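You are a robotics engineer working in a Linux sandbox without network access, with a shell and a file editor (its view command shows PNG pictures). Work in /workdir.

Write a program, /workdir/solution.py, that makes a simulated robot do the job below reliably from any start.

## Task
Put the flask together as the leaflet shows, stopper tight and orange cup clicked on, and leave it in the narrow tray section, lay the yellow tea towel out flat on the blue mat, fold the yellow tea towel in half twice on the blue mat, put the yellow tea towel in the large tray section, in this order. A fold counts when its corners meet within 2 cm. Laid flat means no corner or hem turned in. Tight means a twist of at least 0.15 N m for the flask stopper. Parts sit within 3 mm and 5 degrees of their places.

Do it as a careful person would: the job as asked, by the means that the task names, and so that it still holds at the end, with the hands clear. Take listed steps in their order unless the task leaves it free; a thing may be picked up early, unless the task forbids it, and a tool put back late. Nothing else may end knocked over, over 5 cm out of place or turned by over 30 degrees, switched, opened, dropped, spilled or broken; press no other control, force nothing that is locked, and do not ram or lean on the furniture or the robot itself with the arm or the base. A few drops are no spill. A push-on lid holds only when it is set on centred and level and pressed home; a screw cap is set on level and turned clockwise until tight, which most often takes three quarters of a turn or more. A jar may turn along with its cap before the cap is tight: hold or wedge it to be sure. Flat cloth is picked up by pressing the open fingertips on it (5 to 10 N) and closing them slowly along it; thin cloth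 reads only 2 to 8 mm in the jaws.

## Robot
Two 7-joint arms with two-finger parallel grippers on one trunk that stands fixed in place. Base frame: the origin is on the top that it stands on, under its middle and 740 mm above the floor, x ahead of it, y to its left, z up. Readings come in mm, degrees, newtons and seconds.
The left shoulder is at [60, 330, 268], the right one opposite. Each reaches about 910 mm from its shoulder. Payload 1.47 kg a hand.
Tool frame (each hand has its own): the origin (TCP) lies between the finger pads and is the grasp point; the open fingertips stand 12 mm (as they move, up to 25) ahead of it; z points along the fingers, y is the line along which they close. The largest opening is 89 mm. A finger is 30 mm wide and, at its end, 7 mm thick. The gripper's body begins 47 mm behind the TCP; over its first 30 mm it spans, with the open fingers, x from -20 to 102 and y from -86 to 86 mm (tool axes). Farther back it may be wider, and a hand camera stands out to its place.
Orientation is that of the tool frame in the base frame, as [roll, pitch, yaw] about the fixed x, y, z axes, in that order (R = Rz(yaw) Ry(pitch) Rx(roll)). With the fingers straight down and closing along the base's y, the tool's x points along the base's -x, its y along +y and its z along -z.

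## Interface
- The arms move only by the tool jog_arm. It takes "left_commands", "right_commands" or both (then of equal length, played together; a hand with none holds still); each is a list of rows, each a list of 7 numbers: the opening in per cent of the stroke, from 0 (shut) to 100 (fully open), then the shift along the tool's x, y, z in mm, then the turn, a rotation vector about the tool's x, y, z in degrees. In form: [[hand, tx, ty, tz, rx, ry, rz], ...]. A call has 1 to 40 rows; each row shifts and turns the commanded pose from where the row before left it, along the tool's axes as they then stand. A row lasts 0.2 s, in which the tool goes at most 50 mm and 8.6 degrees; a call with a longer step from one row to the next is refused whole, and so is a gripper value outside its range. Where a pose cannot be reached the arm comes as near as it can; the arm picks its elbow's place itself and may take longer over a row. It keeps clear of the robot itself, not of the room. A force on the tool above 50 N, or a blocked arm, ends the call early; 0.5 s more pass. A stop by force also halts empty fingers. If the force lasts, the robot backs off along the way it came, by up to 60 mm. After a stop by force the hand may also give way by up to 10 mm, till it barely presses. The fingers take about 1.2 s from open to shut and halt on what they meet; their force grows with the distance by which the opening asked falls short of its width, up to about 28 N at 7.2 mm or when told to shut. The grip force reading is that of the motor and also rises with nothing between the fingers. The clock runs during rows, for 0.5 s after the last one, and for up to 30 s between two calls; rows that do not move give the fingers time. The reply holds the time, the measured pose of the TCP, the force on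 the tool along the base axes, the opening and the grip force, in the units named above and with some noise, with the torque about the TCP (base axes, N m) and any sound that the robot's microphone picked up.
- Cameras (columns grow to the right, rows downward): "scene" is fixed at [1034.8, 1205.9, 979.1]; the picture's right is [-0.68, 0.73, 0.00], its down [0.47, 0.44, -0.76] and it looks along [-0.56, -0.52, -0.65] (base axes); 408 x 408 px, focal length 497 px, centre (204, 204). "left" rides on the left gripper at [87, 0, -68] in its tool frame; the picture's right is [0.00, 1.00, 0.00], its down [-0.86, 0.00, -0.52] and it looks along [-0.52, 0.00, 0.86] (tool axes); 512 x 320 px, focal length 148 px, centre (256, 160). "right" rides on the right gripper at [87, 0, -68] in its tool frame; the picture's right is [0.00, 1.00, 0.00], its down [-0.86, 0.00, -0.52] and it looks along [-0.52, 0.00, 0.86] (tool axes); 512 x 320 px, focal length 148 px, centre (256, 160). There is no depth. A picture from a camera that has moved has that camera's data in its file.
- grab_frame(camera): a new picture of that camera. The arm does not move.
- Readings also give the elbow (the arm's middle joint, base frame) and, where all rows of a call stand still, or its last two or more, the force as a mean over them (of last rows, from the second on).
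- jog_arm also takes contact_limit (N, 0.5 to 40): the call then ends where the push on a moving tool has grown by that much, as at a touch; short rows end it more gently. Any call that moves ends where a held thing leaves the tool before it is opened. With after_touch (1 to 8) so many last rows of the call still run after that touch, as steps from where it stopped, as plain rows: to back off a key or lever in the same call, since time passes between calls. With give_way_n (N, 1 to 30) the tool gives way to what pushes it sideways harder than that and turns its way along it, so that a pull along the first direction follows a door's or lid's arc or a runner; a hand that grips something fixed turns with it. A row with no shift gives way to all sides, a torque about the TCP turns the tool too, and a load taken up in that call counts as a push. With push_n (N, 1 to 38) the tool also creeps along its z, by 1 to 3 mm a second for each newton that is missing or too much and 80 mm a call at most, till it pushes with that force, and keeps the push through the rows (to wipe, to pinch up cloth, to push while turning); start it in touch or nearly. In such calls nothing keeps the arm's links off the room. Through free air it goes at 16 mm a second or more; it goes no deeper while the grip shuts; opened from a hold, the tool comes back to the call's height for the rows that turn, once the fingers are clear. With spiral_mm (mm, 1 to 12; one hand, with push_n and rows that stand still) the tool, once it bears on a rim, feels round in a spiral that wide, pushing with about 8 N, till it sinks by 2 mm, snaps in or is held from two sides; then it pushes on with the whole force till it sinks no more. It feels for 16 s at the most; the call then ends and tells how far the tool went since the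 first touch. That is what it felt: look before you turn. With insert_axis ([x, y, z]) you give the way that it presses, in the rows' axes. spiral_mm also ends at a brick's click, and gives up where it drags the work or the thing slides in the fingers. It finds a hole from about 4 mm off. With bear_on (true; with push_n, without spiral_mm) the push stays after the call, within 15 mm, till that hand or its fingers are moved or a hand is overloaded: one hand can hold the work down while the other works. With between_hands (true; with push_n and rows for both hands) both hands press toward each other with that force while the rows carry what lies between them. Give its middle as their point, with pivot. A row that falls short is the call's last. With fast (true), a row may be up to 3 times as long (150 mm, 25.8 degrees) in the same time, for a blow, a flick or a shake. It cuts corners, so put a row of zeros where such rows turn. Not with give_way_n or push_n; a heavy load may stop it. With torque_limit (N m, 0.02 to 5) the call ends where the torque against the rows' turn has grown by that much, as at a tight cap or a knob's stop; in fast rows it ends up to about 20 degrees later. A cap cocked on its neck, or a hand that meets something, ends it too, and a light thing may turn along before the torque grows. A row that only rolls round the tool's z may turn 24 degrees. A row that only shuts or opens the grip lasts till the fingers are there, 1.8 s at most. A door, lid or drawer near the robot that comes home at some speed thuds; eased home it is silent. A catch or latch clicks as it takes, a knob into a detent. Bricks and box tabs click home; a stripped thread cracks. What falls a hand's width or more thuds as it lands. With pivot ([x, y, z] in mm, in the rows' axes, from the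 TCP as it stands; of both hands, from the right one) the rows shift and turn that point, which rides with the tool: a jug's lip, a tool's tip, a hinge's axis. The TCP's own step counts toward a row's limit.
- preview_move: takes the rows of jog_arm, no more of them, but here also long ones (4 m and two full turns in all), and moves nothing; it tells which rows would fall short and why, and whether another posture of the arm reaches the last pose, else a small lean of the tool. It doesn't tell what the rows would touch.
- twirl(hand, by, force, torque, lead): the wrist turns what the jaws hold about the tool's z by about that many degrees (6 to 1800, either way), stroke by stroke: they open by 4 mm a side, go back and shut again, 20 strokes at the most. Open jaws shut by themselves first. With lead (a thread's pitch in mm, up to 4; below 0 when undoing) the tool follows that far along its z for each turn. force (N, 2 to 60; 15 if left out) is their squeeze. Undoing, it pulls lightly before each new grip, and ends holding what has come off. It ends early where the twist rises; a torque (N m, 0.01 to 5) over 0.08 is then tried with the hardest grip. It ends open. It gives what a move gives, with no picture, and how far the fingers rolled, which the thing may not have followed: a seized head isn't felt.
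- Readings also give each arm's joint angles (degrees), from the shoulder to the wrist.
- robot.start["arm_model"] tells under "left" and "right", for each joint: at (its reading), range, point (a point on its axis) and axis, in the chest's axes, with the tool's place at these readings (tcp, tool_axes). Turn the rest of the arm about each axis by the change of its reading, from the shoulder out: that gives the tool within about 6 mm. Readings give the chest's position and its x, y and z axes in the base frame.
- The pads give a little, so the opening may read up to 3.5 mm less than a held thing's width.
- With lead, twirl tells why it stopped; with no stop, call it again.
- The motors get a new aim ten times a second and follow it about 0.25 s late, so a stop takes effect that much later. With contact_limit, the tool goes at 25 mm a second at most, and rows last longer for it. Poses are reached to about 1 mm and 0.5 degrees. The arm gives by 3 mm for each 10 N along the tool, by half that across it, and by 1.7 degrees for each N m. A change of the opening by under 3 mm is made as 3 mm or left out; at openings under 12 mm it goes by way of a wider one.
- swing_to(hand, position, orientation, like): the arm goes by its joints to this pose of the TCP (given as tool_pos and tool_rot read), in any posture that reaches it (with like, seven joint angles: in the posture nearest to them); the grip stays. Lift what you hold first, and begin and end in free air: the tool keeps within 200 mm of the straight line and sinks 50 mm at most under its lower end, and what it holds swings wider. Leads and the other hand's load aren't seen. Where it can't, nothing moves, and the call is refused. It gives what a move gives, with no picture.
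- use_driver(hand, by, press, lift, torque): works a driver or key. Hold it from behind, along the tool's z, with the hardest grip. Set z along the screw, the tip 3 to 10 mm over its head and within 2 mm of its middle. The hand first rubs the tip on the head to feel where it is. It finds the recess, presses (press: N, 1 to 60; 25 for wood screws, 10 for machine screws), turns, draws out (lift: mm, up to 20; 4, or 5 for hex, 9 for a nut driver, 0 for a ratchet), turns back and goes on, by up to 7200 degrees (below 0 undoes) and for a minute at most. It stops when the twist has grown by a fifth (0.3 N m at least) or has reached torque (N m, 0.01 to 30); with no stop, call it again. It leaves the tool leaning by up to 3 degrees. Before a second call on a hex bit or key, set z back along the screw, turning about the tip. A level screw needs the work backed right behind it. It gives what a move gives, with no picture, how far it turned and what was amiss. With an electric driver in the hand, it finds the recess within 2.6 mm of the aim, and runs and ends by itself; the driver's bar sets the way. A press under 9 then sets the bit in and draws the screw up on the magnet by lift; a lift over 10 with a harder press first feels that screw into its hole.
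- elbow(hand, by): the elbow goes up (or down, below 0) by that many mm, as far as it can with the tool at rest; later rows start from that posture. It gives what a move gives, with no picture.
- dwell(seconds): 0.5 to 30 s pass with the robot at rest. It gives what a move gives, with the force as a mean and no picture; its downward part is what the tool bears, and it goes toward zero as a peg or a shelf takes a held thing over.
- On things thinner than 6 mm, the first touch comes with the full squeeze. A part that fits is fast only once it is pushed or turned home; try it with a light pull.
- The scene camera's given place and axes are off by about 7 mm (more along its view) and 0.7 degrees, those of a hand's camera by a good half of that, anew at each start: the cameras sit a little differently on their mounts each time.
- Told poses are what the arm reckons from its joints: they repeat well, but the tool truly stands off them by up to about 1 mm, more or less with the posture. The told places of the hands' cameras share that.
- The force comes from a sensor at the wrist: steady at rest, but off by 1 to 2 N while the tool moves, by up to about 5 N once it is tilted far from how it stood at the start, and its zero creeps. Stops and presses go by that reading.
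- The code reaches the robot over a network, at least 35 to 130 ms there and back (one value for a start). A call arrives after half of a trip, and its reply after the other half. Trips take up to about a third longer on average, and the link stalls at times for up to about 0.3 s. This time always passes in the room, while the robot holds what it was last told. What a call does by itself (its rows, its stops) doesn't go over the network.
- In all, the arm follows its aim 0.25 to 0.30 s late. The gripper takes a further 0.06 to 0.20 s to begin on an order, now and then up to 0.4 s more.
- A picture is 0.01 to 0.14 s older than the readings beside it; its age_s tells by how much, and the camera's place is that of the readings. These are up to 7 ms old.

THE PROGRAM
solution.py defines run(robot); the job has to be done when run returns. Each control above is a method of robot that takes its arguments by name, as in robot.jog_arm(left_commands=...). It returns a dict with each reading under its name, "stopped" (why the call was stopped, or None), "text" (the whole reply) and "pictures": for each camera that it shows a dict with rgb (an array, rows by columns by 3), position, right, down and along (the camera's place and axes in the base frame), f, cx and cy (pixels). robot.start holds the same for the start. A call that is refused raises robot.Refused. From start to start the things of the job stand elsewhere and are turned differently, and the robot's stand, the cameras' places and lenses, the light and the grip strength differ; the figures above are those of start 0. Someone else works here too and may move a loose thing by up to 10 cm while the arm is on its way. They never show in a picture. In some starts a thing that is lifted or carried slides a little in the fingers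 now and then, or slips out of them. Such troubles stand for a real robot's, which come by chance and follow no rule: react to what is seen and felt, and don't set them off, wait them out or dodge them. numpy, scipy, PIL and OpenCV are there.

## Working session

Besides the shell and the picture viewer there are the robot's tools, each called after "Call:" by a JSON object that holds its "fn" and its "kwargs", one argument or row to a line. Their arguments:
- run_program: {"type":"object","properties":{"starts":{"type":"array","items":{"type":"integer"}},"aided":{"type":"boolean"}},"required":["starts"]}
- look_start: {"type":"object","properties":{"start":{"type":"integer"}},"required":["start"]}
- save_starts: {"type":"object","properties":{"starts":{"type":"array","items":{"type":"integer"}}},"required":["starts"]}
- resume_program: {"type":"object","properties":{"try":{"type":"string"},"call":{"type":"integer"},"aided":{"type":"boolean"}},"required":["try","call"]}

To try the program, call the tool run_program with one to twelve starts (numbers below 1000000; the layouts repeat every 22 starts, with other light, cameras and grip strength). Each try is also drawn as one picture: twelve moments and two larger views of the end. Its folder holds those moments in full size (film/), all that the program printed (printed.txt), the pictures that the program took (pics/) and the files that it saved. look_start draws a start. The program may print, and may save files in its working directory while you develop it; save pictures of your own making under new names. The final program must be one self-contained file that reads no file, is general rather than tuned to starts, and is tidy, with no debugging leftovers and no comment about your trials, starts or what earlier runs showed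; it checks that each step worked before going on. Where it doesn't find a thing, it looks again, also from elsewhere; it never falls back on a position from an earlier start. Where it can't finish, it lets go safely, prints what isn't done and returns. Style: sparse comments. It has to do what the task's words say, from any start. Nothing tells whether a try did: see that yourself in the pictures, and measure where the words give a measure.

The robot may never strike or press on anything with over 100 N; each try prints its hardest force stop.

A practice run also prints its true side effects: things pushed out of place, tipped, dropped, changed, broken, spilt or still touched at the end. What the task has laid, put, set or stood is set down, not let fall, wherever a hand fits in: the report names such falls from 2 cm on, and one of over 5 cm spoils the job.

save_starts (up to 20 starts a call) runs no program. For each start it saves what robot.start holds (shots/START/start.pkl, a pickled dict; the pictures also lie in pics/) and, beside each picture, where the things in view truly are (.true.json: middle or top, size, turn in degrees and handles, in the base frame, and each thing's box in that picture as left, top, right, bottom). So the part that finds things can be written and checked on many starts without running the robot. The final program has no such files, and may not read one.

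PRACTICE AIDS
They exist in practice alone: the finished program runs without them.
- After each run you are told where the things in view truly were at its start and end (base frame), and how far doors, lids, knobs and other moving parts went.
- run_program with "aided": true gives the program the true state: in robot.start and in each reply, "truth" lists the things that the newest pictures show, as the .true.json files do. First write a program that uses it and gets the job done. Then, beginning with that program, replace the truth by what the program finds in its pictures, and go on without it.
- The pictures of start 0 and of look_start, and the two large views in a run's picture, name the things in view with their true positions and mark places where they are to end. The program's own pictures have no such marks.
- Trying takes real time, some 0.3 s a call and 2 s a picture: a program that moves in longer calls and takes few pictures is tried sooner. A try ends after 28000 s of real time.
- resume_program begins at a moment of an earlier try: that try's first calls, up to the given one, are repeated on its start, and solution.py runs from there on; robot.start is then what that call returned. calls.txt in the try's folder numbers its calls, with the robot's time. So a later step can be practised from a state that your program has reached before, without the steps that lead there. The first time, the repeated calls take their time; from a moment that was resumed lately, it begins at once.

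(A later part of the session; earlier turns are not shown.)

```bash
cd /workdir; cat src/a_head* src/b_motion*
```

```text
"""Assemble a flask, then spread, fold and stow a tea towel, with two arms."""
from itertools import product
from typing import Callable, NamedTuple

import cv2
import numpy as np
from scipy import ndimage, optimize
from scipy.spatial.transform import Rotation

BOTH = LEFT, RIGHT = 'left', 'right'
UP = np.array([0.0, 0.0, 1.0])


class Trouble(Exception):
    pass


# ---------------------------------------------------------------- geometry

def unit(v):
    v = np.asarray(v, float)
    return v / (np.linalg.norm(v) + 1e-12)


def dist(a, b):
    return float(np.linalg.norm(np.asarray(a, float) - np.asarray(b, float)))


def at(xy, z):
    return np.array([xy[0], xy[1], z], float)


def heading(v):
    return float(np.degrees(np.arctan2(v[1], v[0])))


def direction(angle):
    return np.array([np.cos(np.radians(angle)), np.sin(np.radians(angle))])


def wrap(angle, period=360.0):
    return (angle + period / 2) % period - period / 2


def turn(rotvec):
    return Rotation.from_rotvec(rotvec, degrees=True).as_matrix()


def rotvec(matrix):
    return Rotation.from_matrix(matrix).as_rotvec(degrees=True)


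def frame(z, x):
    z = unit(z)
    x = unit(np.asarray(x, float) - z * np.dot(x, z))
    return np.column_stack([x, np.cross(z, x), z])


def down(yaw, lean=0.0, toward=0.0):
    """Fingers down, camera on the side `yaw`, tips leaning by `lean` to the side `toward`."""
    return turn(at(direction(toward - 90), 0) * lean) @ frame(-UP, at(direction(yaw), 0))


# ---------------------------------------------------------------- arms

ELBOW_LIMIT = -105      # the elbows keep ahead of this x, clear of the window
LEANS = range(-40, 41, 8)


class Chain:
    """Kinematics of one arm in the base frame."""

    def __init__(self, model, chest):
        self.zero = np.array(model['at'], float)
        self.range = np.array(model['range'], float)
        self.points = np.array(model['point'], float) + chest
        self.axes = np.array([unit(a) for a in model['axis']])
        self.tcp = np.array(model['tcp'], float) + chest
        self.tool = Rotation.from_matrix(np.array(model['tool_axes'], float).T).as_matrix()
        self.base = self.points[0, :2]
        self.sense = np.sign(self.axes[0, 2])

    def forward(self, q):
        rot, shift = np.eye(3), np.zeros(3)
        points, axes = [], []
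        steps = Rotation.from_rotvec(self.axes * (q - self.zero)[:, None], degrees=True).as_matrix()
        for point, axis, step in zip(self.points, self.axes, steps):
            points.append(rot @ point + shift)
            axes.append(rot @ axis)
            shift = shift + rot @ (point - step @ point)
            rot = rot @ step
        return rot @ self.tcp + shift, rot @ self.tool, np.array(points), np.array(axes)

    def inverse(self, pos, rot):
        """Joint angles for a pose with the elbow up, or None when it is not within easy reach."""
        wrist = pos - 200 * rot[:, 2]
        q = np.array([self.sense * heading(wrist[:2] - self.base), 0, 0, 110, 0, 70, 0], float)
        free = [0, 1, 3, 4, 5, 6]
        for count in range(60):
            p, r, points, axes = self.forward(q)
            if count == 0:
                x = r.T @ rot[:, 0]
                q[6] = heading(x) * np.sign(axes[6] @ r[:, 2])
                continue
            error = np.r_[pos - p, 200 * np.radians(rotvec(rot @ r.T))]
            if np.linalg.norm(error) < 0.5:
                q[6] = wrap(q[6])
                inside = (q > self.range[:, 0] + 6) & (q < self.range[:, 1] - 6)
                return q if inside.all() and q[3] > 30 and points[3, 0] > ELBOW_LIMIT else None
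            jac = np.vstack([np.cross(axes, p - points).T, 200 * axes.T])[:, free]
            step = np.degrees(np.linalg.solve(jac.T @ jac + 100 * np.eye(6), jac.T @ error))
            q[free] += step * min(1.0, 20 / np.abs(step).max())
        return None

    def roll_between(self, q0, q1):
        rots = [self.forward(q0 + (q1 - q0) * s)[1] for s in np.linspace(0, 1, 9)]
        return sum(rotvec(a.T @ b)[2] for a, b in zip(rots, rots[1:]))


class Arms:
    """Moves the hands to poses given in the base frame."""

    def __init__(self, robot):
        self.robot = robot
        self.state = robot.start
        chest = np.array(robot.start['chest position'], float)
        self.chain = {h: Chain(robot.start['arm_model'][h], chest) for h in (LEFT, RIGHT)} \
            if 'arm_model' in robot.start else load_chains()
        self.grip = {h: self.percent(self.width(h)) if self.width(h) > 9 else 0.0 for h in (LEFT, RIGHT)}
        self.aim = {h: (self.pos(h), self.rot(h)) for h in (LEFT, RIGHT)}

    def pos(self, hand):
        return np.array(self.state[hand + '_tool_pos'], float)

    def rot(self, hand):
        return Rotation.from_euler('xyz', self.state[hand + '_tool_rot'], degrees=True).as_matrix()

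    def joints(self, hand):
        return np.array(self.state[hand + '_joint angles'], float)

    def width(self, hand):
        return float(self.state[hand + '_grip_width'])

    def force(self, hand):
        return np.array(self.state[hand + '_force'], float)

    def outward(self, hand, xy):
        return heading(np.asarray(xy)[:2] - self.chain[hand].base)

    @staticmethod
    def percent(width):
        return float(np.clip(width / 0.89, 0, 100))

    def call(self, name, aims=None, **args):
        """Call the robot, and keep track of the poses that the next rows start from."""
        self.state = getattr(self.robot, name)(**args)
        trace(self, name, args)
        for hand, aim in (aims or {}).items():
            near = aim and dist(aim[0], self.pos(hand)) < 3 and np.abs(rotvec(aim[1].T @ self.rot(hand))).max() < 2
            self.aim[hand] = aim if near and not self.state['stopped'] else (self.pos(hand), self.rot(hand))
        return self.state

    def jog(self, rows, aims=None, **options):
        commands = {h + '_commands': [[float(v) for v in row] for row in r] for h, r in rows.items()}
        return self.call('jog_arm', aims or dict.fromkeys(rows), **commands, **options)

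    def still(self, hand, count=1):
        return [[self.grip[hand], 0, 0, 0, 0, 0, 0]] * count

    def set_grip(self, widths):
        for hand, width in widths.items():
            self.grip[hand] = self.percent(width)
        return self.jog({h: self.still(h) for h in widths}, {h: self.aim[h] for h in widths})

    def leg(self, hand, start, goal, joints, around):
        """A function from 0..1 to poses, the number of rows it needs, and the joints at its end."""
        (p0, r0), (p1, r1) = start, goal
        chain = self.chain[hand]
        swing = np.cross(UP, r0.T @ r1[:, 2])
        swing = unit(swing) * np.degrees(np.arctan2(np.linalg.norm(swing), r0[:, 2] @ r1[:, 2]))
        roll = rotvec((r0 @ turn(swing)).T @ r1)[2]
        if around or abs(roll) > 20:
            end = chain.inverse(p1, r1)
            if end is not None:
                roll += 360 * round((chain.roll_between(joints, end) - roll) / 360)
                joints = end
        a, b = p0[:2] - chain.base, p1[:2] - chain.base

        def pose(s):
            p = p0 + (p1 - p0) * s
            if around:
                radius = np.linalg.norm(a) * (1 - s) + np.linalg.norm(b) * s
                p[:2] = chain.base + radius * direction(heading(a) * (1 - s) + heading(b) * s)
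            return p, r0 @ turn(swing * s) @ turn(UP * roll * s)

        marks = [pose(s)[0] for s in np.linspace(0, 1, 9)]
        length = 8 * max(dist(u, v) for u, v in zip(marks, marks[1:]))
        return pose, length, np.hypot(np.linalg.norm(swing), roll), joints

    def move(self, ways, step=45.0, around=False, hold=0, **options):
        """Lead each hand through its list of (position, orientation); the hands keep in step."""
        poses = {h: [self.aim[h]] for h in ways}
        joints = {h: self.joints(h) for h in ways}
        for goals in zip(*ways.values()):
            legs, count = {}, 1
            for hand, (p, r) in zip(ways, goals):
                start = poses[hand][-1]
                goal = np.asarray(p, float), start[1] if r is None else r
                legs[hand], length, angle, joints[hand] = self.leg(hand, start, goal, joints[hand], around)
                count = max(count, int(np.ceil(length / step)), int(np.ceil(angle / 8.2)))
            for hand in ways:
                poses[hand] += [legs[hand](i / count) for i in range(1, count + 1)]
        rows = {h: [[self.grip[h], *(r0.T @ (p1 - p0)), *rotvec(r0.T @ r1)]
                    for (p0, r0), (p1, r1) in zip(way, way[1:])] + self.still(h, hold)
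                for h, way in poses.items()}
        for first in range(0, len(rows[next(iter(rows))]), 40):
            aims = {h: way[:first + 41][-1] for h, way in poses.items()}
            self.jog({h: r[first:first + 40] for h, r in rows.items()}, aims, **options)
            if self.state['stopped']:
                return False
        return all(dist(self.pos(h), poses[h][-1][0]) < 8 for h in ways)

    def go(self, hand, pos, rot=None, **options):
        return self.move({hand: [(pos, rot)]}, **options)

    def rise(self, hand, z):
        if self.pos(hand)[2] < z - 3:
            self.go(hand, at(self.aim[hand][0], z))

    def swing(self, hand, pos, rot):
        """Go by the joints to a pose, ending with the elbow up."""
        pos = np.asarray(pos, float)
        like = self.chain[hand].inverse(pos, rot)
        if like is None:
            raise Trouble(f'the {hand} hand does not reach {pos.round()}')
        pitch = -np.arcsin(np.clip(rot[2, 0], -1, 1))
        yaw = np.arctan2(rot[1, 0], rot[0, 0]) if np.hypot(*rot[:2, 0]) > 1e-6 else 0.0
        rest = (turn(UP * np.degrees(yaw)) @ turn([0, np.degrees(pitch), 0])).T @ rot
        angles = np.degrees([np.arctan2(rest[2, 1], rest[1, 1]), pitch, yaw])
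        self.call('swing_to', {hand: (pos, rot)}, hand=hand, position=pos.tolist(), orientation=angles.tolist(),
                  like=like.tolist())

    def tidy(self, hand):
        """Bring a drifted elbow back up."""
        if abs(self.joints(hand)[2]) > 25 or self.state[hand + '_elbow'][0] < ELBOW_LIMIT:
            self.call('elbow', {hand: self.aim[hand]}, hand=hand, by=150)

    def travel(self, hand, pos, rot, over):
        """Go to a pose, crossing the table no lower than `over`."""
        if dist(self.pos(hand)[:2], pos[:2]) < 20:
            over = 0
        self.rise(hand, over)
        self.swing(hand, at(pos, max(over, pos[2])), rot)
        if over > pos[2]:
            self.go(hand, pos, hold=1)

    def reach(self, hand, tips, yaw, twists=(0,)):
        """A pose with the shut fingertips at a point, closing level, leaning as little as the reach allows."""
        for lean, twist in sorted(product(LEANS, twists), key=lambda c: 2 * abs(c[0]) + abs(c[1])):
            pose = tips_at(tips, down(yaw + twist, lean, yaw + twist))
            if self.chain[hand].inverse(*pose) is not None:
                return pose
        raise Trouble(f'the {hand} hand does not reach {np.round(tips)}')

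    def shift(self, hands, *steps, **options):
        """Move hands by steps from where they truly are, which after a push is not where they were sent."""
        self.move({h: [(self.pos(h) + s, None) for s in np.cumsum(steps, axis=0)] for h in hands}, **options)
        self.aim.update({h: (self.pos(h), self.rot(h)) for h in hands})

    def feel(self, hand, z, limit=3, step=5):
        """Go straight down to z, or to the first touch; tell whether there was one."""
        self.go(hand, at(self.aim[hand][0], z), step=step, contact_limit=limit)
        return bool(self.state['stopped'])

    def push(self, hand, force, **options):
        return self.jog({hand: self.still(hand, 5)}, push_n=force, **options)

    def tips(self, hand):
        return self.pos(hand) + self.rot(hand)[:, 2] * fingers(self.width(hand))

    def picture(self, camera):
        reply = self.robot.grab_frame(camera=camera)
        record(self, camera, reply)
        return reply['pictures'][camera]


def fingers(width):
    """How far the fingertips stand ahead of the TCP at an opening."""
    return float(np.interp(width, [25, 40, 58, 75, 89], [25, 24, 21, 17, 12]))


def tips_at(point, rot):
    return np.asarray(point, float) - rot[:, 2] * fingers(0), rot
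```

```bash
cd /workdir; cat src/c_view.py src/d_things.py src/f_bench.py
```

```text
# ---------------------------------------------------------------- pictures

class Lens:
    """What has been learnt about one hand camera: its mounting error and its colour cast."""

    def __init__(self):
        self.mount = np.zeros(6)
        self.gain = np.ones(3)


class View:
    """A picture with its pinhole camera."""

    def __init__(self, picture, lens):
        self.lens = lens
        self.rgb = np.asarray(picture['rgb'], np.float32)
        self.told_origin = np.array(picture['position'], float)
        self.told_axes = np.array([picture['right'], picture['down'], picture['along']], float)
        self.f = float(picture['f'])
        self.centre = np.array([picture['cx'], picture['cy']], float) - 0.5

    def pose(self):
        return self.told_origin + self.lens.mount[:3] @ self.told_axes, turn(self.lens.mount[3:]) @ self.told_axes

    def project(self, points):
        origin, axes = self.pose()
        local = (np.asarray(points, float) - origin) @ axes.T
        return self.centre + self.f * local[..., :2] / np.maximum(local[..., 2:], 1e-3)

    def on_plane(self, pixels, z):
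        origin, axes = self.pose()
        flat = (np.asarray(pixels, float) - self.centre) / self.f
        ray = np.concatenate([flat, np.ones_like(flat[..., :1])], -1) @ axes
        return origin + ray * (z - origin[2]) / ray[..., 2:]

    def sample(self, points):
        """Balanced colours at a 2-d array of points, and which points are seen past the gripper."""
        pixels = self.project(points).astype(np.float32)
        colours = cv2.remap(self.rgb, pixels[..., 0], pixels[..., 1], cv2.INTER_LINEAR,
                            borderMode=cv2.BORDER_REPLICATE)
        across, below = np.moveaxis(np.abs(pixels - (self.centre[0], 0)), -1, 0)
        slope = (below - self.centre[1]) / self.f
        gripper = (slope > 0.11) & (across / self.f < 0.42 + 1.15 * slope)
        seen = (across < self.centre[0] - 1) & (pixels[..., 1] > 1) & (slope < 0.72) & ~gripper
        return (colours + 6) * self.lens.gain, seen


class Grid:
    """A level raster of points in the base frame."""

    def __init__(self, low, high, cell):
        self.low, self.cell = np.array(low[:2], float), cell
        self.xy = np.stack(np.meshgrid(*[np.arange(a, b, cell) for a, b in zip(self.low, high)], indexing='ij'), -1)

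    def points(self, z):
        return np.dstack([self.xy, np.full(self.xy.shape[:2], float(z))])

    def place(self, index):
        return self.low + self.cell * np.asarray(index, float)

    def within(self, xy, radius):
        return np.linalg.norm(self.xy - np.asarray(xy)[:2], axis=-1) < radius

    def outline(self, mask):
        """The boundary of the largest patch of a mask, in mm."""
        contours = cv2.findContours(mask.astype(np.uint8), cv2.RETR_EXTERNAL, cv2.CHAIN_APPROX_NONE)[0]
        if not contours:
            return np.zeros((0, 2))
        return self.place(max(contours, key=cv2.contourArea)[:, 0, ::-1])


TABLE = Grid((60, -60), (540, 980), 2.0)


def chroma(colours):
    """Red over blue and red over green, as logarithms."""
    logs = np.log(colours)
    return logs[..., 0] - logs[..., 2], logs[..., 0] - logs[..., 1]


def disc(radius):
    return cv2.getStructuringElement(cv2.MORPH_ELLIPSE, (2 * radius + 1, 2 * radius + 1))


def morph(mask, operation, radius):
    return cv2.morphologyEx(mask.astype(np.uint8), operation, disc(radius)) > 0


class Box:
    """A rectangle on the table; its first side runs nearest to the x axis."""

    def __init__(self, centre, size, yaw):
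        self.centre, self.size, self.yaw = np.array(centre, float), np.array(size, float), float(yaw)
        self.axes = np.array([direction(yaw), direction(yaw + 90)])

    @classmethod
    def around(cls, points):
        centre, size, yaw = cv2.minAreaRect(np.asarray(points, np.float32))
        quarters = round(yaw / 90)
        return cls(centre, size[::-1] if quarters % 2 else size, yaw - 90 * quarters)

    def local(self, xy):
        return (np.asarray(xy)[..., :2] - self.centre) @ self.axes.T

    def world(self, local):
        return self.centre + np.asarray(local, float) @ self.axes

    def outside(self, xy):
        return np.max(np.abs(self.local(xy)) - self.size / 2, axis=-1)

    def corner(self, signs):
        return self.world(self.size / 2 * signs)


def balance(views):
    """Set the camera's gains so that the commonest near-grey, the table top, comes out grey."""
    tints = []
    for view in views:
        colours, seen = view.sample(TABLE.points(0))
        tints.append(np.dstack(chroma(cv2.blur(colours, (5, 5))))[seen])
    counts, warm, red = np.histogram2d(*np.concatenate(tints).T, bins=60, range=[(-0.3, 0.3)] * 2)
    i, j = np.unravel_index(np.argmax(ndimage.gaussian_filter(counts, 1.5)), counts.shape)
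    gain = np.array([0, red[j] + 0.005, warm[i] + 0.005])
    views[0].lens.gain *= np.exp(gain - gain.mean())


def vote(views, test, z=0, grid=TABLE):
    """For each cell, the share of the views seeing it whose colour there passes a test."""
    passed, seen_by = 0, 0
    for view in views:
        colours, seen = view.sample(grid.points(z))
        passed = passed + (seen & test(*chroma(cv2.blur(colours, (3, 3)))))
        seen_by = seen_by + seen
    return passed / np.maximum(seen_by, 1)


def is_blue(warm, red):
    return (warm < -0.15) & (warm < red - 0.08)


def is_yellow(warm, red):
    return (warm > 0.55) & (red < 0.42 * warm) & (red > 0)


def rough_mat(views):
    mask = morph((vote(views, is_blue) > 0.4) | (vote(views, is_yellow) > 0.3), cv2.MORPH_CLOSE, 5)
    outline = TABLE.outline(morph(mask & (TABLE.xy[..., 0] < 490), cv2.MORPH_OPEN, 20))
    if len(outline) < 400:
        raise Trouble('the mat is not in sight')
    return Box.around(outline)


def mat_edges(view, mat, reach):
    """Pixels where blue meets grey along the mat's sides, each with its axis and side."""
    found = []
    steps = np.linspace(-reach, reach, 41)
    for axis, side in ((0, 1), (0, -1), (1, 1), (1, -1)):
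        along = np.arange(-mat.size[1 - axis] / 2 + 15, mat.size[1 - axis] / 2 - 15, 2.0)
        local = np.zeros((len(along), len(steps), 2))
        local[..., axis] = side * (mat.size[axis] / 2 + steps)
        local[..., 1 - axis] = along[:, None]
        points = np.dstack([mat.world(local), np.ones(local.shape[:2])])
        colours, seen = view.sample(points)
        colours = ndimage.uniform_filter1d(colours, 7, axis=0)
        warm, red = chroma(colours)
        for row in range(3, len(along) - 3, 5):
            inner, outer = np.median(warm[row, :8]), np.median(warm[row, -8:])
            if not seen[row].all() or inner > -0.25 or abs(outer) > 0.1 or np.abs(red[row, -8:]).max() > 0.1:
                continue
            if warm[row].max() > 0.15 or np.ptp(np.log(colours[row, -8:, 1])) > 0.2:
                continue
            level = colours[row, :, 2] - colours[row, :, 0]
            step = np.argmin(np.convolve(level, [1] * 4 + [-1] * 4, 'valid')[4:-4]) + 8
            high, low = level[step - 8:step - 4].mean(), level[step + 4:step + 8].mean()
            if high - low > 6:
                place = step - 4.5 + np.sum((level[step - 4:step + 4] - low) / (high - low))
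                point = points[row, 0] + (points[row, 1] - points[row, 0]) * place
                found.append([*view.project(point), axis, side])
    return np.array(found).reshape(-1, 4)


def calibrate(views, mat, learn_mat):
    """Fit the camera's mounting, and the mat if asked, so that the mat's sides agree in all views."""
    lens = views[0].lens
    for reach in (30, 14, 10):
        edges = [mat_edges(view, mat, reach) for view in views]
        known = np.r_[mat.centre, mat.size, mat.yaw]

        def misfit(guess):
            lens.mount = guess[:6]
            box = Box(guess[6:8], guess[8:10], guess[10])
            errors = [guess[:3] / 8, guess[3:6] / 0.8, (guess[6:] - known) * (0.02 if learn_mat else 50)]
            for view, found in zip(views, edges):
                points = view.on_plane(found[:, :2], 1)
                axis = found[:, 2].astype(int)
                gap = box.local(points)[np.arange(len(axis)), axis] * found[:, 3] - box.size[axis] / 2
                errors.append(gap * 300 / np.linalg.norm(points - view.told_origin, axis=1))
            return np.concatenate(errors)

        fit = optimize.least_squares(misfit, np.r_[lens.mount, known], loss='soft_l1', f_scale=0.7, diff_step=None)
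        lens.mount = fit.x[:6]
        mat = Box(fit.x[6:8], fit.x[8:10], fit.x[10])
        log('calib', reach, [len(e) for e in edges], lens.mount.round(2), fit.x[6:].round(1), np.median(np.abs(fit.fun)).round(2))
    return mat


# ---------------------------------------------------------------- flask parts and tray

class Part(NamedTuple):
    """An upright round part, in mm."""
    name: str
    tinted: Callable
    width: float
    height: float
    rims: tuple         # radii of the circles that its top shows
    depth: float        # how far down the fingertips take it
    set_on: float       # its top above the flask's foot when it is let go
    home: float         # its top above the flask's foot when it is in place


def is_grey(warm, red):
    return (np.abs(warm) < 0.35) & (np.abs(red) < 0.2)


def is_green(warm, red):
    return (red < -0.2) & (warm > red)


def is_orange(warm, red):
    return (red > 0.15) & (red > 0.45 * warm)


BODY = Part('flask body', is_green, 58, 136, (12.5, 15.5), 56, 136, 136)
STRAINER = Part('strainer', is_grey, 22, 42, (9.0, 11.3), 18, 156, 146)
STOPPER = Part('stopper', is_grey, 39, 31, (18.5,), 22, 156, 149)
WHITE_CUP = Part('white cup', is_grey, 47, 40, (22.0,), 26, 157, 157)
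ORANGE_CUP = Part('orange cup', is_orange, 58, 52, (27.5,), 32, 169, 164)
FLASK = ORANGE_CUP._replace(name='flask', height=164, depth=56)
PARTS = BODY, ORANGE_CUP, WHITE_CUP, STOPPER, STRAINER


def roundness(view, grid, z, radius, width):
    """How well the edges seen at height z run along a circle about each cell (-1 to 1), and where it is seen."""
    colours, seen = view.sample(grid.points(z))
    logs = cv2.GaussianBlur(np.log(colours), (0, 0), 0.7 * width / grid.cell)
    dx, dy = np.gradient(logs, grid.cell, axis=(0, 1))
    weight = seen / ((dx * dx + dy * dy).sum(2) + (0.06 / width) ** 2)
    steps = np.arange(-int((radius + 3 * width) / grid.cell), int((radius + 3 * width) / grid.cell) + 1) * grid.cell
    x, y = np.meshgrid(steps, steps, indexing='ij')
    ring = np.exp(-0.5 * ((np.hypot(x, y) - radius) / width) ** 2)
    ring /= ring.sum()
    angle = 2 * np.arctan2(y, x)
    score = (cv2.filter2D((dx * dx - dy * dy).sum(2) * weight, -1, ring * np.cos(angle))
             + cv2.filter2D(2 * (dx * dy).sum(2) * weight, -1, ring * np.sin(angle)))
    return score, cv2.filter2D(seen.astype(float), -1, ring)


def peak(grid, score):
    i, j = np.unravel_index(np.argmax(score), score.shape)
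    near = score[max(i - 1, 0):i + 2, max(j - 1, 0):j + 2]
    shift = np.zeros(2)
    if near.shape == (3, 3):
        for axis, (a, b, c) in enumerate((near[:, 1], near[1, :])):
            shift[axis] = 0.5 * (a - c) / min(a - 2 * b + c, -1e-9)
    return grid.place((i, j) + shift), float(score[i, j])


def part_map(views, part, grid):
    rim = np.mean(part.rims)
    scores, seen = zip(*[roundness(view, grid, part.height, rim, 1.6) for view in views])
    score = sum(scores) / np.maximum(sum(seen), 1.5)
    tint = vote(views, part.tinted, 0.3 * part.height if part is BODY else part.height, grid)
    tint = ndimage.uniform_filter(tint, int(1.3 * rim / grid.cell))
    return score * np.clip(tint / 0.5, 0.2, 1)


def find_parts(views, parts, taken=()):
    """Where each part most likely stands; `taken` lists (place, radius) where none can be."""
    places, taken = {}, list(taken)
    for part in parts:
        score = part_map(views, part, TABLE)
        for xy, radius in taken:
            score[TABLE.within(xy, radius + part.width / 2 - 4)] = 0
        xy, best = peak(TABLE, score)
        log('part', part.name, xy.round(1), round(best, 2))
        if best > 0.3:
            places[part] = xy
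            taken.append((xy, part.width / 2))
    return places


def find_top(view, part, near, z):
    """The middle of a part's top circle close to a guess, or None."""
    grid = Grid(near - 60, near + 60, 0.6)
    score = np.mean([roundness(view, grid, z, rim, 0.8)[0] for rim in part.rims], axis=0)
    xy, best = peak(grid, np.where(grid.within(near, 12), score, 0))
    log('top', part.name, xy.round(1), round(best, 2))
    return xy if best > 0.3 and dist(xy, near) < 11 else None


TRAY_SIZE, TRAY_HEIGHT, TRAY_FLOOR = np.array([345.0, 220.0]), 28, 6
NARROW_AT, DIVIDER_AT, LARGE_AT = -127, -85, 42


def is_brown(warm, red):
    return (warm > 0.2) & (red > 0.1) & (red > 0.42 * warm)


def large_section(tray):
    return Box(tray.world((LARGE_AT, 0)), (248, 208), tray.yaw)


def find_tray(views, earlier=None):
    """The tray, turned so that its first axis runs from the narrow section to the large one."""
    brown = np.minimum(vote(views, is_brown, 0), vote(views, is_brown, TRAY_HEIGHT))
    mask = ndimage.binary_fill_holes(morph(morph(brown > 0.7, cv2.MORPH_OPEN, 1), cv2.MORPH_CLOSE, 6))
    outline = TABLE.outline(morph(mask, cv2.MORPH_OPEN, 25))
    if len(outline) < 300:
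        raise Trouble('the tray is not in sight')
    rough = Box.around(outline)
    tray = Box(rough.centre, TRAY_SIZE, rough.yaw + (0 if rough.size[0] > rough.size[1] else 90))
    if earlier:     # the flask may hide the narrow end
        tray = Box(tray.centre, TRAY_SIZE, earlier.yaw + wrap(tray.yaw - earlier.yaw, 180))
        along = tray.local(outline)[:, 0]
        tray.centre += tray.axes[0] * (along.max() - TRAY_SIZE[0] / 2)
        outline = outline[along > along.max() - 220]

    def misfit(pose):
        return Box(pose[:2], TRAY_SIZE - 3, pose[2]).outside(outline)

    fit = optimize.least_squares(misfit, np.r_[tray.centre, tray.yaw], loss='cauchy')
    log('tray', fit.x.round(1), np.percentile(np.abs(fit.fun), 80).round(1))
    if np.percentile(np.abs(fit.fun), 80) > 9:
        raise Trouble('the tray is partly hidden')
    trays = [Box(fit.x[:2], TRAY_SIZE, fit.x[2] + flip) for flip in (0, 180)]
    return trays[0] if earlier else max(trays, key=lambda tray: divider_contrast(views, tray))


def divider_contrast(views, tray):
    local = Grid((DIVIDER_AT - 20, -80), (DIVIDER_AT + 20, 80), 2.0)
    points = np.dstack([tray.world(local.xy), local.points(TRAY_HEIGHT)[..., 2]])
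    spreads = [np.ptp(np.log(colours).mean((1, 2))) for colours, seen in (view.sample(points) for view in views)
               if seen.all()]
    return float(np.mean(spreads)) if spreads else 0.0


# ---------------------------------------------------------------- the work place

PARK = at((330, -120), 300), down(50)
LEFT_VIEWS = [((330, 600, 260), 90), ((350, 620, 260), 0), ((330, 600, 240), -90), ((345, 380, 360), 0)]
RIGHT_VIEWS = [((350, 130, 240), 90), ((350, 130, 300), 0), ((380, 100, 200), -70)]


class Bench:
    """The arms with their cameras, and where the mat and the tray are."""

    def __init__(self, robot):
        self.arms = Arms(robot)
        self.lens = {LEFT: Lens(), RIGHT: Lens(), "scene": Lens()}
        self.mat = self.tray = None

    def look(self, hand):
        return View(self.arms.picture(hand), self.lens[hand])

    def tour(self, hand, poses, shift=(0, 0, 0)):
        views = []
        for pos, yaw in poses:
            self.arms.rise(hand, 240 if self.arms.pos(hand)[0] > 200 else 330)
            self.arms.swing(hand, np.add(pos, shift), down(yaw))
            views.append(self.look(hand))
        return views

    def park(self):
        self.arms.rise(RIGHT, 170)
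        self.arms.swing(RIGHT, *PARK)

    def survey(self):
        """Look the table over with both hands and true up their cameras; gives the left hand's views."""
        views = self.tour(LEFT, LEFT_VIEWS[:2])
        others = self.tour(RIGHT, RIGHT_VIEWS)
        self.park()
        views += self.tour(LEFT, LEFT_VIEWS[2:])
        close = self.tour(LEFT, [((400, 400, 180), 130)])
        balance(views)
        balance(others)
        for shift in (30, -40, 40), (-30, 40, 80), None:
            try:
                self.mat = calibrate(views + close, rough_mat(views), learn_mat=True)
                self.tray = find_tray(views)
                break
            except Trouble:
                if shift is None:
                    raise
                views = self.tour(LEFT, LEFT_VIEWS, shift)
        calibrate(others, self.mat, learn_mat=False)
        return views

    def check_tray(self):
        """Look whether the tray has been moved; a new place counts once two looks agree on it."""
        places = [self.tray]
        for attempt in range(4):
            try:
                tray = find_tray(self.tour(LEFT, LEFT_VIEWS[:2], shift=(0, 60 - 30 * attempt, 15 * attempt)), self.tray)
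            except Trouble:
                continue
            for place in places:
                if dist(tray.centre, place.centre) < 12 and abs(wrap(tray.yaw - place.yaw)) < 6:
                    self.tray = place
                    return
            places.append(tray)
```

```bash
cd /workdir; cat src/g_flask.py src/e_cloth.py src/r_main.py src/x1.py src/z_dev.py
```

```text
# ---------------------------------------------------------------- the flask

HOLD_HEADING, HOLD_HEIGHT = 100.0, 65.0
WORK_YAW = HOLD_HEADING - 180
CLEAR = 235         # TCP height at which an empty hand passes over the flask


class FlaskWork:
    """The left hand builds the flask on a free spot while the right hand holds its body."""

    def __init__(self, bench, views):
        self.bench, self.arms = bench, bench.arms
        self.places = find_parts(views, PARTS)
        self.loose = list(PARTS)
        self.spot = self.neck = None
        self.foot = 0.0
        self.in_hand = np.zeros(3)
        self.towel = TABLE.xy[towel_mask(views[-1], bench.mat)]

    def free_spot(self):
        things = np.vstack([self.towel[::7], *self.places.values()])
        low = self.bench.mat.corner((0, -1))[1]

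        def room(xy):
            hand = xy - np.outer(np.arange(0, 200, 20), direction(HOLD_HEADING))
            return min(np.linalg.norm(things[:, None] - hand, axis=2).min(), 120) - 0.2 * dist(xy, (435, low + 140))

        return max((np.array([x, y]) for x in (420, 435, 470) for y in np.arange(low + 90, 300, 15)), key=room)

    def inspect(self, part, near, top):
        """Two pictures half a turn apart give a top's middle in line with the tool; None if it is not there."""
        arms, found = self.arms, []
        outward = arms.outward(LEFT, near)
        now = wrap(heading(arms.rot(LEFT)[:, 0]) - arms.outward(LEFT, arms.pos(LEFT)))
        if arms.width(LEFT) < 60:
            arms.set_grip({LEFT: 89})
        for side in (90, -90) if now > 0 else (-90, 90):
            arms.travel(LEFT, at(near, top + 90), down(outward + side), over=CLEAR)
            found.append(find_top(self.bench.look(LEFT), part, near, top))
            if found[-1] is None:
                return None
        tr(part)
        return np.mean(found, axis=0) if dist(*found) < 12 else None

    def locate(self, part):
        for attempt in range(4):
            if part in self.places:
                xy = self.inspect(part, self.places[part], part.height)
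                if xy is not None:
                    self.places[part] = xy
                    return xy
            views = self.bench.tour(LEFT, LEFT_VIEWS, shift=(25 * attempt, -30 * attempt, 0))
            self.places = find_parts(views, self.loose, [] if self.neck is None else [(self.neck, 45)])
            for other in self.loose: tr(other)
        raise Trouble(f'the {part.name} was not found')

    def grasp_yaw(self, part, xy, opening, failed):
        """The turn of the hand that leaves its fingers most room."""
        def room(yaw):
            tips = np.array([xy + direction(yaw + 90) * side * (opening / 2 + out) + direction(yaw) * along
                             for side in (-1, 1) for out in (0, 12) for along in (-15, 0, 15)])
            gaps = [np.linalg.norm(tips - place, axis=1).min() - other.width / 2
                    for other, place in self.places.items() if other is not part]
            shunned = any(abs(yaw - other) < 35 for other in failed)
            return min(14, self.bench.tray.outside(tips).min(), *gaps) - 0.02 * abs(yaw) - 50 * shunned
        return 0 if part is BODY else max(range(-70, 101, 10), key=room)

    def holds(self, part):
        return abs(self.arms.width(LEFT) - part.width + 1) < 4

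    def grasp(self, part, top, yaw, opening):
        arms = self.arms
        arms.swing(LEFT, at(top, top[2] + 40), down(yaw))
        arms.set_grip({LEFT: opening})
        if arms.feel(LEFT, top[2] - part.depth + fingers(part.width), 4):
            arms.shift([LEFT], UP * 3)
        if top[2] - arms.pos(LEFT)[2] + fingers(part.width) > part.depth / 2:
            arms.set_grip({LEFT: 0})
            if self.holds(part):
                self.in_hand = arms.rot(LEFT).T @ (top - arms.pos(LEFT)) * (1, 0, 1)
                return True
            arms.set_grip({LEFT: opening})
        log('grasp failed', part.name)
        arms.rise(LEFT, top[2] + 90)
        return False

    def pick(self, part):
        opening, yaws = min(part.width + 24, 89), []
        for _ in range(5):
            xy = self.locate(part)
            yaws.append(self.grasp_yaw(part, xy, opening, yaws))
            if self.grasp(part, at(xy, part.height), yaws[-1], opening):
                return
        raise Trouble(f'the {part.name} could not be gripped')

    def carry(self, part, top, yaw):
        """Bring the held part's top to a place, just clear of the other things; tell whether it is still held."""
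        arms, rot = self.arms, down(yaw)
        goal = top - rot @ self.in_hand
        low = 66 + part.height + self.in_hand[2]
        turning = goal[:2] + direction(HOLD_HEADING) * (165 if goal[2] > low else 0)
        arms.rise(LEFT, low)
        for pos in at(turning, low), at(turning, goal[2]), goal:
            if self.holds(part):
                arms.go(LEFT, pos, rot, step=28, around=True, hold=1)
                arms.tidy(LEFT)
        if not self.holds(part): log('slipped', part.name, arms.pos(LEFT))
        return self.holds(part)

    def top_held(self):
        return self.arms.pos(LEFT)[2] - self.in_hand[2]

    def let_go(self, part):
        self.arms.set_grip({LEFT: min(part.width + 20, 89)})
        self.arms.shift([LEFT], UP * (45 - self.in_hand[2]), step=25)

    def stand(self, part, xy, floor, yaw):
        """Carry the held part to a place and stand it there."""
        if not self.carry(part, at(xy, floor + part.height + 40), yaw):
            return False
        self.arms.feel(LEFT, floor + part.height + self.in_hand[2] - 6, 4)
        log('stand', part.name, self.top_held() - part.height - floor)
        held = self.holds(part)
        self.let_go(part)
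        return held

    def hold_pose(self, back, z):
        along = at(direction(HOLD_HEADING), 0)
        return at(self.spot, z) - along * back, frame(along, UP)

    def set_up(self):
        """Stand the body on a free spot and take it in the right hand."""
        arms = self.arms
        self.spot = self.free_spot()
        self.foot = 1.0 if self.bench.mat.outside(self.spot) < 25 else 0.0
        for _ in range(4):
            self.pick(BODY)
            if self.stand(BODY, self.spot, self.foot, WORK_YAW):
                self.places[BODY] = self.spot
                if dist(self.locate(BODY), self.spot) < 20:
                    break
        else:
            raise Trouble('the flask body could not be stood on a free spot')
        self.spot = self.places.pop(BODY)
        self.loose.remove(BODY)
        arms.swing(RIGHT, *self.hold_pose(200, 210))
        arms.go(RIGHT, *self.hold_pose(75, HOLD_HEIGHT), step=30)
        arms.go(RIGHT, *self.hold_pose(6, HOLD_HEIGHT), step=5, contact_limit=5)
        arms.set_grip({RIGHT: 0})
        if abs(arms.width(RIGHT) - BODY.width) > 5:
            raise Trouble('the right hand missed the flask')
        self.neck = self.inspect(BODY, self.spot, self.foot + BODY.height)
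        if self.neck is None:
            raise Trouble('the neck of the flask was not found')

    def set_on(self, part, stack):
        """Fetch a part and lower it onto the flask, whose top is at `stack`."""
        arms = self.arms
        for _ in range(4):
            self.pick(part)
            if self.carry(part, at(self.neck, self.foot + stack + part.height + 14), WORK_YAW):
                break
        else:
            raise Trouble(f'the {part.name} keeps slipping away')
        goal = self.foot + part.set_on
        arms.feel(LEFT, goal + self.in_hand[2] - (0 if part is STRAINER else 4), 8, step=3)
        log('set on', part.name, self.top_held() - goal)
        for _ in range(2):
            if self.top_held() > goal + 5:
                arms.push(LEFT, 9, spiral_mm=4)
                log('set on spiral', part.name, self.top_held() - goal)

    def press(self, part, force):
        """Press on the flask's top with the shut fingertips; tell whether the part is home."""
        arms = self.arms
        arms.go(LEFT, at(self.neck, self.foot + part.set_on + 45))
        arms.set_grip({LEFT: 0})
        arms.feel(LEFT, self.foot + part.home + 18, 2)
        if force:
            arms.push(LEFT, force)
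        top = arms.tips(LEFT)[2] - self.foot
        log('press', part.name, top, top - part.home)
        arms.shift([LEFT], UP * 35)
        return abs(top - part.home) < 2.5

    def screw(self):
        """Turn the held stopper until it is tight."""
        arms = self.arms
        arms.push(LEFT, 8)
        for _ in range(3):
            arms.call('twirl', {LEFT: None}, hand=LEFT, by=1000, force=28, torque=0.3, lead=3)
            log('twirl', arms.state['stopped'])
            if 'torque asked for' in arms.state['text']:
                return
        raise Trouble('the stopper does not come tight')

    def fit(self, part, stack):
        self.set_on(part, stack)
        if part is STOPPER:
            self.screw()
        if part is ORANGE_CUP:
            self.arms.push(LEFT, 14)
        self.let_go(part)
        if not self.press(part, 26 if part is ORANGE_CUP else 0):
            raise Trouble(f'the {part.name} does not sit in its place')
        self.loose.remove(part)
        self.places.pop(part, None)

    def free_right_hand(self):
        self.arms.set_grip({RIGHT: 89})
        self.arms.move({RIGHT: [self.hold_pose(75, HOLD_HEIGHT), self.hold_pose(200, 210)]}, step=30)
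        self.arms.swing(RIGHT, *PARK)

    def find_flask(self, *guesses):
        """Find the standing flask at one of some (place, floor), or else anywhere on the table."""
        for xy, floor in guesses:
            self.neck, self.foot = self.inspect(FLASK, xy, floor + FLASK.height), floor
            if self.neck is not None:
                return
        self.loose, self.places = [FLASK], {}
        self.neck, self.foot = self.locate(FLASK), 0.0

    def stow(self):
        arms, bench = self.arms, self.bench
        bench.check_tray()
        for attempt in range(4):
            place = bench.tray.world((NARROW_AT, 45))
            arms.set_grip({LEFT: 82})
            arms.travel(LEFT, at(self.neck, CLEAR + 30), down(WORK_YAW), over=CLEAR + 30)
            held = self.grasp(FLASK, at(self.neck, self.foot + FLASK.height), WORK_YAW, 82)
            if attempt == 0:
                self.free_right_hand()
            stood = held and self.stand(FLASK, place, TRAY_FLOOR, 0)
            self.find_flask(*[(place, TRAY_FLOOR), (self.neck, self.foot)][::1 if stood else -1])
            if not (stood and self.press(ORANGE_CUP, 0)) and not self.press(ORANGE_CUP, 20):
                raise Trouble('the orange cup has come off its seat')
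            for part in PARTS: tr(part)
            if self.foot == TRAY_FLOOR and dist(self.neck, place) < 15:
                return
        raise Trouble('the flask does not stand in the narrow section')

    def run(self):
        self.set_up()
        stack = BODY.height
        for part in STRAINER, STOPPER, WHITE_CUP, ORANGE_CUP:
            self.fit(part, stack)
            stack = part.home
        self.stow()


# ---------------------------------------------------------------- the towel in pictures

TOWEL = np.array([292.0, 434.0])
CORNERS = list(product((-1, 1), repeat=2))


def is_cream(warm, red):
    return (warm > 0.1) & (red < 0.42 * warm + 0.03) & (red > -0.05)


def towel_mask(view, mat, z=3):
    colours, seen = view.sample(TABLE.points(z))
    warm, red = chroma(colours)
    seen &= (TABLE.xy[..., 0] < mat.corner((1, 0))[0] + 55) & (TABLE.xy[..., 1] < 925)
    yellow = morph(is_yellow(warm, red) & seen, cv2.MORPH_OPEN, 1)
    pale = is_cream(warm, red) | ((mat.outside(TABLE.xy) < -6) & (warm > -0.07) & (red > -0.13))
    near = morph(yellow, cv2.MORPH_DILATE, 12)
    mask = morph(morph(yellow, cv2.MORPH_CLOSE, 4) | (pale & near & seen), cv2.MORPH_OPEN, 1)
    return largest_patch(mask, yellow)


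def largest_patch(mask, weight):
    labels, count = ndimage.label(mask)
    sizes = ndimage.sum(weight, labels, range(1, count + 2))
    return ndimage.binary_fill_holes(labels == 1 + np.argmax(sizes))


class Shape:
    """The towel's silhouette."""

    def __init__(self, grid, mask):
        self.mask, self.cells, self.outline = mask, grid.xy[mask], grid.outline(mask)
        self.area = len(self.cells) * grid.cell ** 2
        if self.area < 4000:
            raise Trouble('the towel is not in sight')
        self.centre, self.box = self.cells.mean(0), Box.around(self.outline)

    def farthest(self, xy):
        return self.outline[np.argmax(np.linalg.norm(self.outline - xy, axis=1))]

    def extreme(self, toward):
        return self.outline[np.argmax(self.outline @ np.asarray(toward, float))]

    def corner(self, signs):
        """The cloth's corner that belongs to a corner of its box."""
        return self.extreme(np.asarray(signs) @ self.box.axes)


class Heap(Shape):
    """The towel in any state, roughly, from one view."""

    def __init__(self, view, mat, z=3):
        super().__init__(TABLE, towel_mask(view, mat, z))
        self.view, self.z = view, z

    def looks_like(self, size):
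        return (np.abs(self.box.size - size - 6).max() < 22 and self.area > 0.93 * size.prod()
                and abs(self.box.yaw) < 10)

    def inward(self, xy, radius=55):
        """The direction from a point of the outline into the cloth."""
        return unit(self.cells[np.linalg.norm(self.cells - xy, axis=1) < radius].mean(0) - xy)

    def corners(self, radius=60, sharpest=0.42):
        """Points of the outline with little cloth about them."""
        kernel = disc(round(radius / TABLE.cell)).astype(np.float32)
        cover = cv2.filter2D(self.mask.astype(np.float32), -1, kernel / kernel.sum(), borderType=cv2.BORDER_CONSTANT)
        cover = cover[tuple(np.round((self.outline - TABLE.low) / TABLE.cell).astype(int).T)]
        found = []
        for i in np.argsort(cover):
            if cover[i] < sharpest and all(dist(self.outline[i], xy) > 1.5 * radius for xy in found):
                found.append(self.outline[i])
        return found

    def runs_along(self, xy, angle, radius=45):
        """How well the checks on top at a place run along and across a heading, from -1 to 1."""
        grid = Grid(xy - radius, xy + radius, 2.0)
        warm = cv2.GaussianBlur(chroma(self.view.sample(grid.points(self.z))[0])[0], (0, 0), 1)
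        dx, dy = np.gradient(warm)
        weight = (dx * dx + dy * dy) * grid.within(xy, radius)
        return float(np.average(np.cos(4 * (np.arctan2(dy, dx) - np.radians(angle))), weights=weight + 1e-12))


class Sheet(Shape):
    """The flat or folded towel, to the millimetre, each part from the view most nearly above it."""

    def __init__(self, views, rough, z):
        grid = Grid(rough.centre - rough.size / 2 - 45, rough.centre + rough.size / 2 + 45, 1.0)
        colours, seen = zip(*[view.sample(grid.points(z)) for view in views])
        away = [np.linalg.norm(grid.xy - view.told_origin[:2], axis=-1) + 1e3 * ~s for view, s in zip(views, seen)]
        lit = [self.bright(c) for c in colours]
        nearest = np.argmin(away, axis=0)
        mask = morph(np.choose(nearest, lit) & (rough.outside(grid.xy) < 12), cv2.MORPH_OPEN, 2)
        super().__init__(grid, largest_patch(mask, mask))
        self.spans = [self.spans_along(axis) for axis in np.argsort(self.box.size)]
        inside = morph(self.mask, cv2.MORPH_ERODE, 6)
        self.flaps = float(np.choose(nearest, [self.slant(c, inside & s) for c, s in zip(colours, seen)]).max())

    @staticmethod
    def bright(colours):
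        """Yellow and cream are equally bright in red, and far brighter than the mat or the tray."""
        light, (warm, red) = colours[..., 0], chroma(colours)
        nearby = ndimage.maximum_filter(ndimage.uniform_filter(light, 7), 31)
        usual = np.average(light, weights=is_yellow(warm, red) + 1e-9)
        return (light > 0.64 * nearby) & (light > 0.5 * usual) & ((warm > 0.1) | (light > 0.85 * nearby))

    def spans_along(self, axis):
        """The least and the greatest extent of the cloth along an axis of its box."""
        along, stations = self.box.local(self.cells).T[[axis, 1 - axis]]
        reach = self.box.size[1 - axis] / 2 - 16
        extents = [np.ptp(along[np.abs(stations - s) < 2]) + 1 for s in np.linspace(-reach, reach, 60)]
        return min(extents), max(extents)

    def slant(self, colours, inside):
        """How strongly edges run askew to the checks, as they do round a flap."""
        gradient = np.stack(np.gradient(cv2.GaussianBlur(np.log(colours), (0, 0), 1.2), axis=(0, 1)), -1)
        gradient = gradient @ self.box.axes.T
        askew = ndimage.gaussian_filter(gradient.prod(-1).sum(-1) * inside, 6)
        return np.abs(askew) / np.average(np.square(gradient).sum((-2, -1)), weights=inside + 1e-9)

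    def square_corner(self, signs):
        """Where the two hems that run toward a corner of the box would meet."""
        local = self.box.local(self.outline) * signs
        short = self.box.size / 2 - local
        meet = self.box.size / 2
        for axis in (0, 1):
            on_hem = (short[:, axis] < 40) & (short[:, 1 - axis] > 45) & (short[:, 1 - axis] < 100)
            if on_hem.any():
                meet[axis] = np.median(local[on_hem, axis])
        return self.box.world(meet * signs)

    def gap(self, signs):
        """How much cloth is missing at a corner."""
        return float((self.square_corner(signs) - self.corner(signs)) @ unit(np.asarray(signs) @ self.box.axes))

    def fits(self, widths, lengths):
        """Whether the cloth keeps within a range of widths and a range of lengths."""
        return all(low <= least and most <= high for (least, most), (low, high) in zip(self.spans, (widths, lengths)))

    def is_flat(self, slack):
        """A turned hem shortens the towel across it, a turned corner along its diagonal."""
        diagonal = min(dist(self.corner((-1, side)), self.corner((1, -side))) for side in (-1, 1))
        return (self.fits(*np.add.outer(TOWEL, (-slack, 16))) and diagonal > np.hypot(*TOWEL) - slack - 3
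                and max(self.gap(c) for c in CORNERS) < slack + 3 and self.flaps < 0.8)

    def is_strip(self):
        """Halves that miss each other make the strip wider by half of what they miss."""
        return self.fits((130, 158), (410, 450)) and max(self.gap((1, side)) for side in (-1, 1)) < 12 and self.flaps < 1.6

    def is_packet(self, corner):
        signs = np.sign(self.box.local(corner))
        return self.fits((130, 158), (202, 229)) and self.gap(signs) < 10 and self.flaps < 0.8


def run(robot):
    bench = Bench(robot)
    try:
        FlaskWork(bench, bench.survey()).run()
    except (Trouble, robot.Refused) as why:
        print('Flask:', why)
        return
    try:
        TowelWork(bench).run()
    except (Trouble, robot.Refused) as why:
        print('Towel:', why)


PATIENCE = 1e9
def run(robot):
    BUDGET[0] = 3300
    bench = Bench(robot)
    try:
        FlaskWork(bench, bench.survey()).run()
    except (Trouble, robot.Refused) as why:
        print('Flask:', why)
        return
    while time.time() - T0 < BUDGET[0] - 700:
        try:
            TowelWork(bench).run()
            log('DONE', round(mismatch()))
        except (Trouble, robot.Refused) as why:
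            print('Towel:', why)
            break
        except TimeUp:
            break

# ---- dev only
import time, pickle
T0 = time.time()
import os
LOG = open('trace.txt', 'a')
START = int(os.getcwd().split('start')[-1].split('_')[0]) if 'start' in os.getcwd() else 0
VAR = dict(lay=START % 3, fold=START % 3, stow=START // 3 % 3)
BUDGET = [1e9]
class TimeUp(BaseException): pass
def log(*a):
    print(*a, file=LOG, flush=True)
    if a[0] in ('length', 'STAGE spread', 'LAY') and time.time() - T0 > BUDGET[0] + (200 if a[0] == 'LAY' else 0): raise TimeUp
def load_chains():
    s = pickle.load(open('/workdir/shots/1/start.pkl', 'rb'))
    return {h: Chain(s['arm_model'][h], np.array(s['chest position'])) for h in (LEFT, RIGHT)}
NCALL = [0]
def trace(arms, name, args):
    s = arms.state
    NCALL[0] += 1
    hands = [h for h in (LEFT, RIGHT) if h + '_commands' in args or args.get('hand') == h] or [LEFT, RIGHT]
    known = ('t:', 'left_', 'right_', 'chest', 'left joints allow', 'right joints allow', 'stops so far', 'hardest press', 'the left forearm leant XX')
    extra = [l for l in s['text'].split('\n') if not l.startswith(known)]
    opts = {k: v for k, v in args.items() if not k.endswith('_commands') and k not in ('hand', 'position', 'orientation', 'like')}
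    line = '  [%d|%.1f|%.0f] %s %s' % (NCALL[0], s['t'], time.time() - T0, name, opts or '')
    for h in hands:
        line += ' %s p%s r%s F%s M%s w%.1f g%.0f q%s' % (h[0].upper(), s[h + '_tool_pos'], [round(v) for v in s[h + '_tool_rot']], s[h + '_force'], s[h + '_moment'], s[h + '_grip_width'], s[h + '_grasp_force'], [round(v) for v in s[h + '_joint angles']])
    log(line.replace(', ', ','), [e[:150] for e in extra] or '')

TRUTH = {}
NPIC = [0]
def record(arms, camera, reply, tag=''):
    seen = {t['name']: t for t in reply.get('truth', [])}
    TRUTH.update(seen)
    arms.truth = TRUTH
    os.makedirs('data', exist_ok=True)
    NPIC[0] += 1
    NCALL[0] += 1
    keep = {k: v for k, v in reply.items() if k not in ('pictures', 'text', 'truth')}
    pickle.dump(dict(camera=camera, picture=reply['pictures'][camera], truth=dict(TRUTH), seen=list(seen), state=keep), open('data/%03d.pkl' % NPIC[0], 'wb'))
    log('  PIC', NPIC[0], camera, 'call', NCALL[0])
TNAME = {'strainer': 'tea strainer', 'stopper': 'flask stopper', 'flask': 'orange cup'}
def tr(part):
    t = TRUTH.get(TNAME.get(part.name, part.name))
    if t: log('   TRUTH', part.name, t['centre'], t['tilt'], t['yaw'], t['foot_top_z'])
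def tw():
    t = TRUTH.get('yellow tea towel')
    if t:
        c = np.array(t['own_corners'])
        log('   TOWEL', [[int(v) for v in k] for k in c], t['lies_open'], t['top_z'], 'd', [round(dist(c[i, :2], c[j, :2])) for i in range(4) for j in range(i)])
def near_corner(xy):
    t = TRUTH.get('yellow tea towel')
    if not t: return None
    d = [dist(c[:2], xy) for c in t['own_corners']]
    return 'c%d@%d' % (np.argmin(d), min(d))

def restore(bench, run):
    """Calibration of an earlier try, for resumed runs."""
    cache = f'/workdir/runs/{run}/bench.pkl'
    if not os.path.exists(cache):
        ds = [pickle.load(open(f'/workdir/runs/{run}/data/{k:03d}.pkl', 'rb')) for k in range(1, 9)]
        vs = [View(d['picture'], bench.lens[d['camera']]) for d in ds]
        views, others = vs[:2] + vs[5:7], vs[2:5]
        balance(views); balance(others)
        mat = calibrate(views + vs[7:], rough_mat(views), True)
        calibrate(others, mat, False)
        tray = find_tray(views)
        pickle.dump(({h: (l.mount, l.gain) for h, l in bench.lens.items()}, (mat.centre, mat.size, mat.yaw), (tray.centre, tray.size, tray.yaw)), open(cache, 'wb'))
    lens, mat, tray = pickle.load(open(cache, 'rb'))
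    for h, (m, g) in lens.items():
        bench.lens[h].mount, bench.lens[h].gain = m, g
    bench.mat, bench.tray = Box(*mat), Box(*tray)

def claim():
    """A running number, so that calls made together can try different things."""
    n = 0
    while True:
        try:
            os.mkdir(f'/workdir/viz/claim{n}')
            log('VARIANT', n, time.strftime('%H:%M:%S'))
            return n
        except FileExistsError:
            n += 1

def mismatch():
    c = TRUTH['yellow tea towel']['own_corners']
    return max(dist(a[:2], b[:2]) for a in c for b in c)

def describe(s):
    log('sheet', s.box.centre.round(), 'w %d %d l %d %d flaps %.2f gaps %s diag %s' % (*s.spans[0], *s.spans[1], s.flaps, [round(s.gap(c)) for c in CORNERS], [round(dist(s.corner((-1, k)), s.corner((1, -k)))) for k in (-1, 1)]))
```

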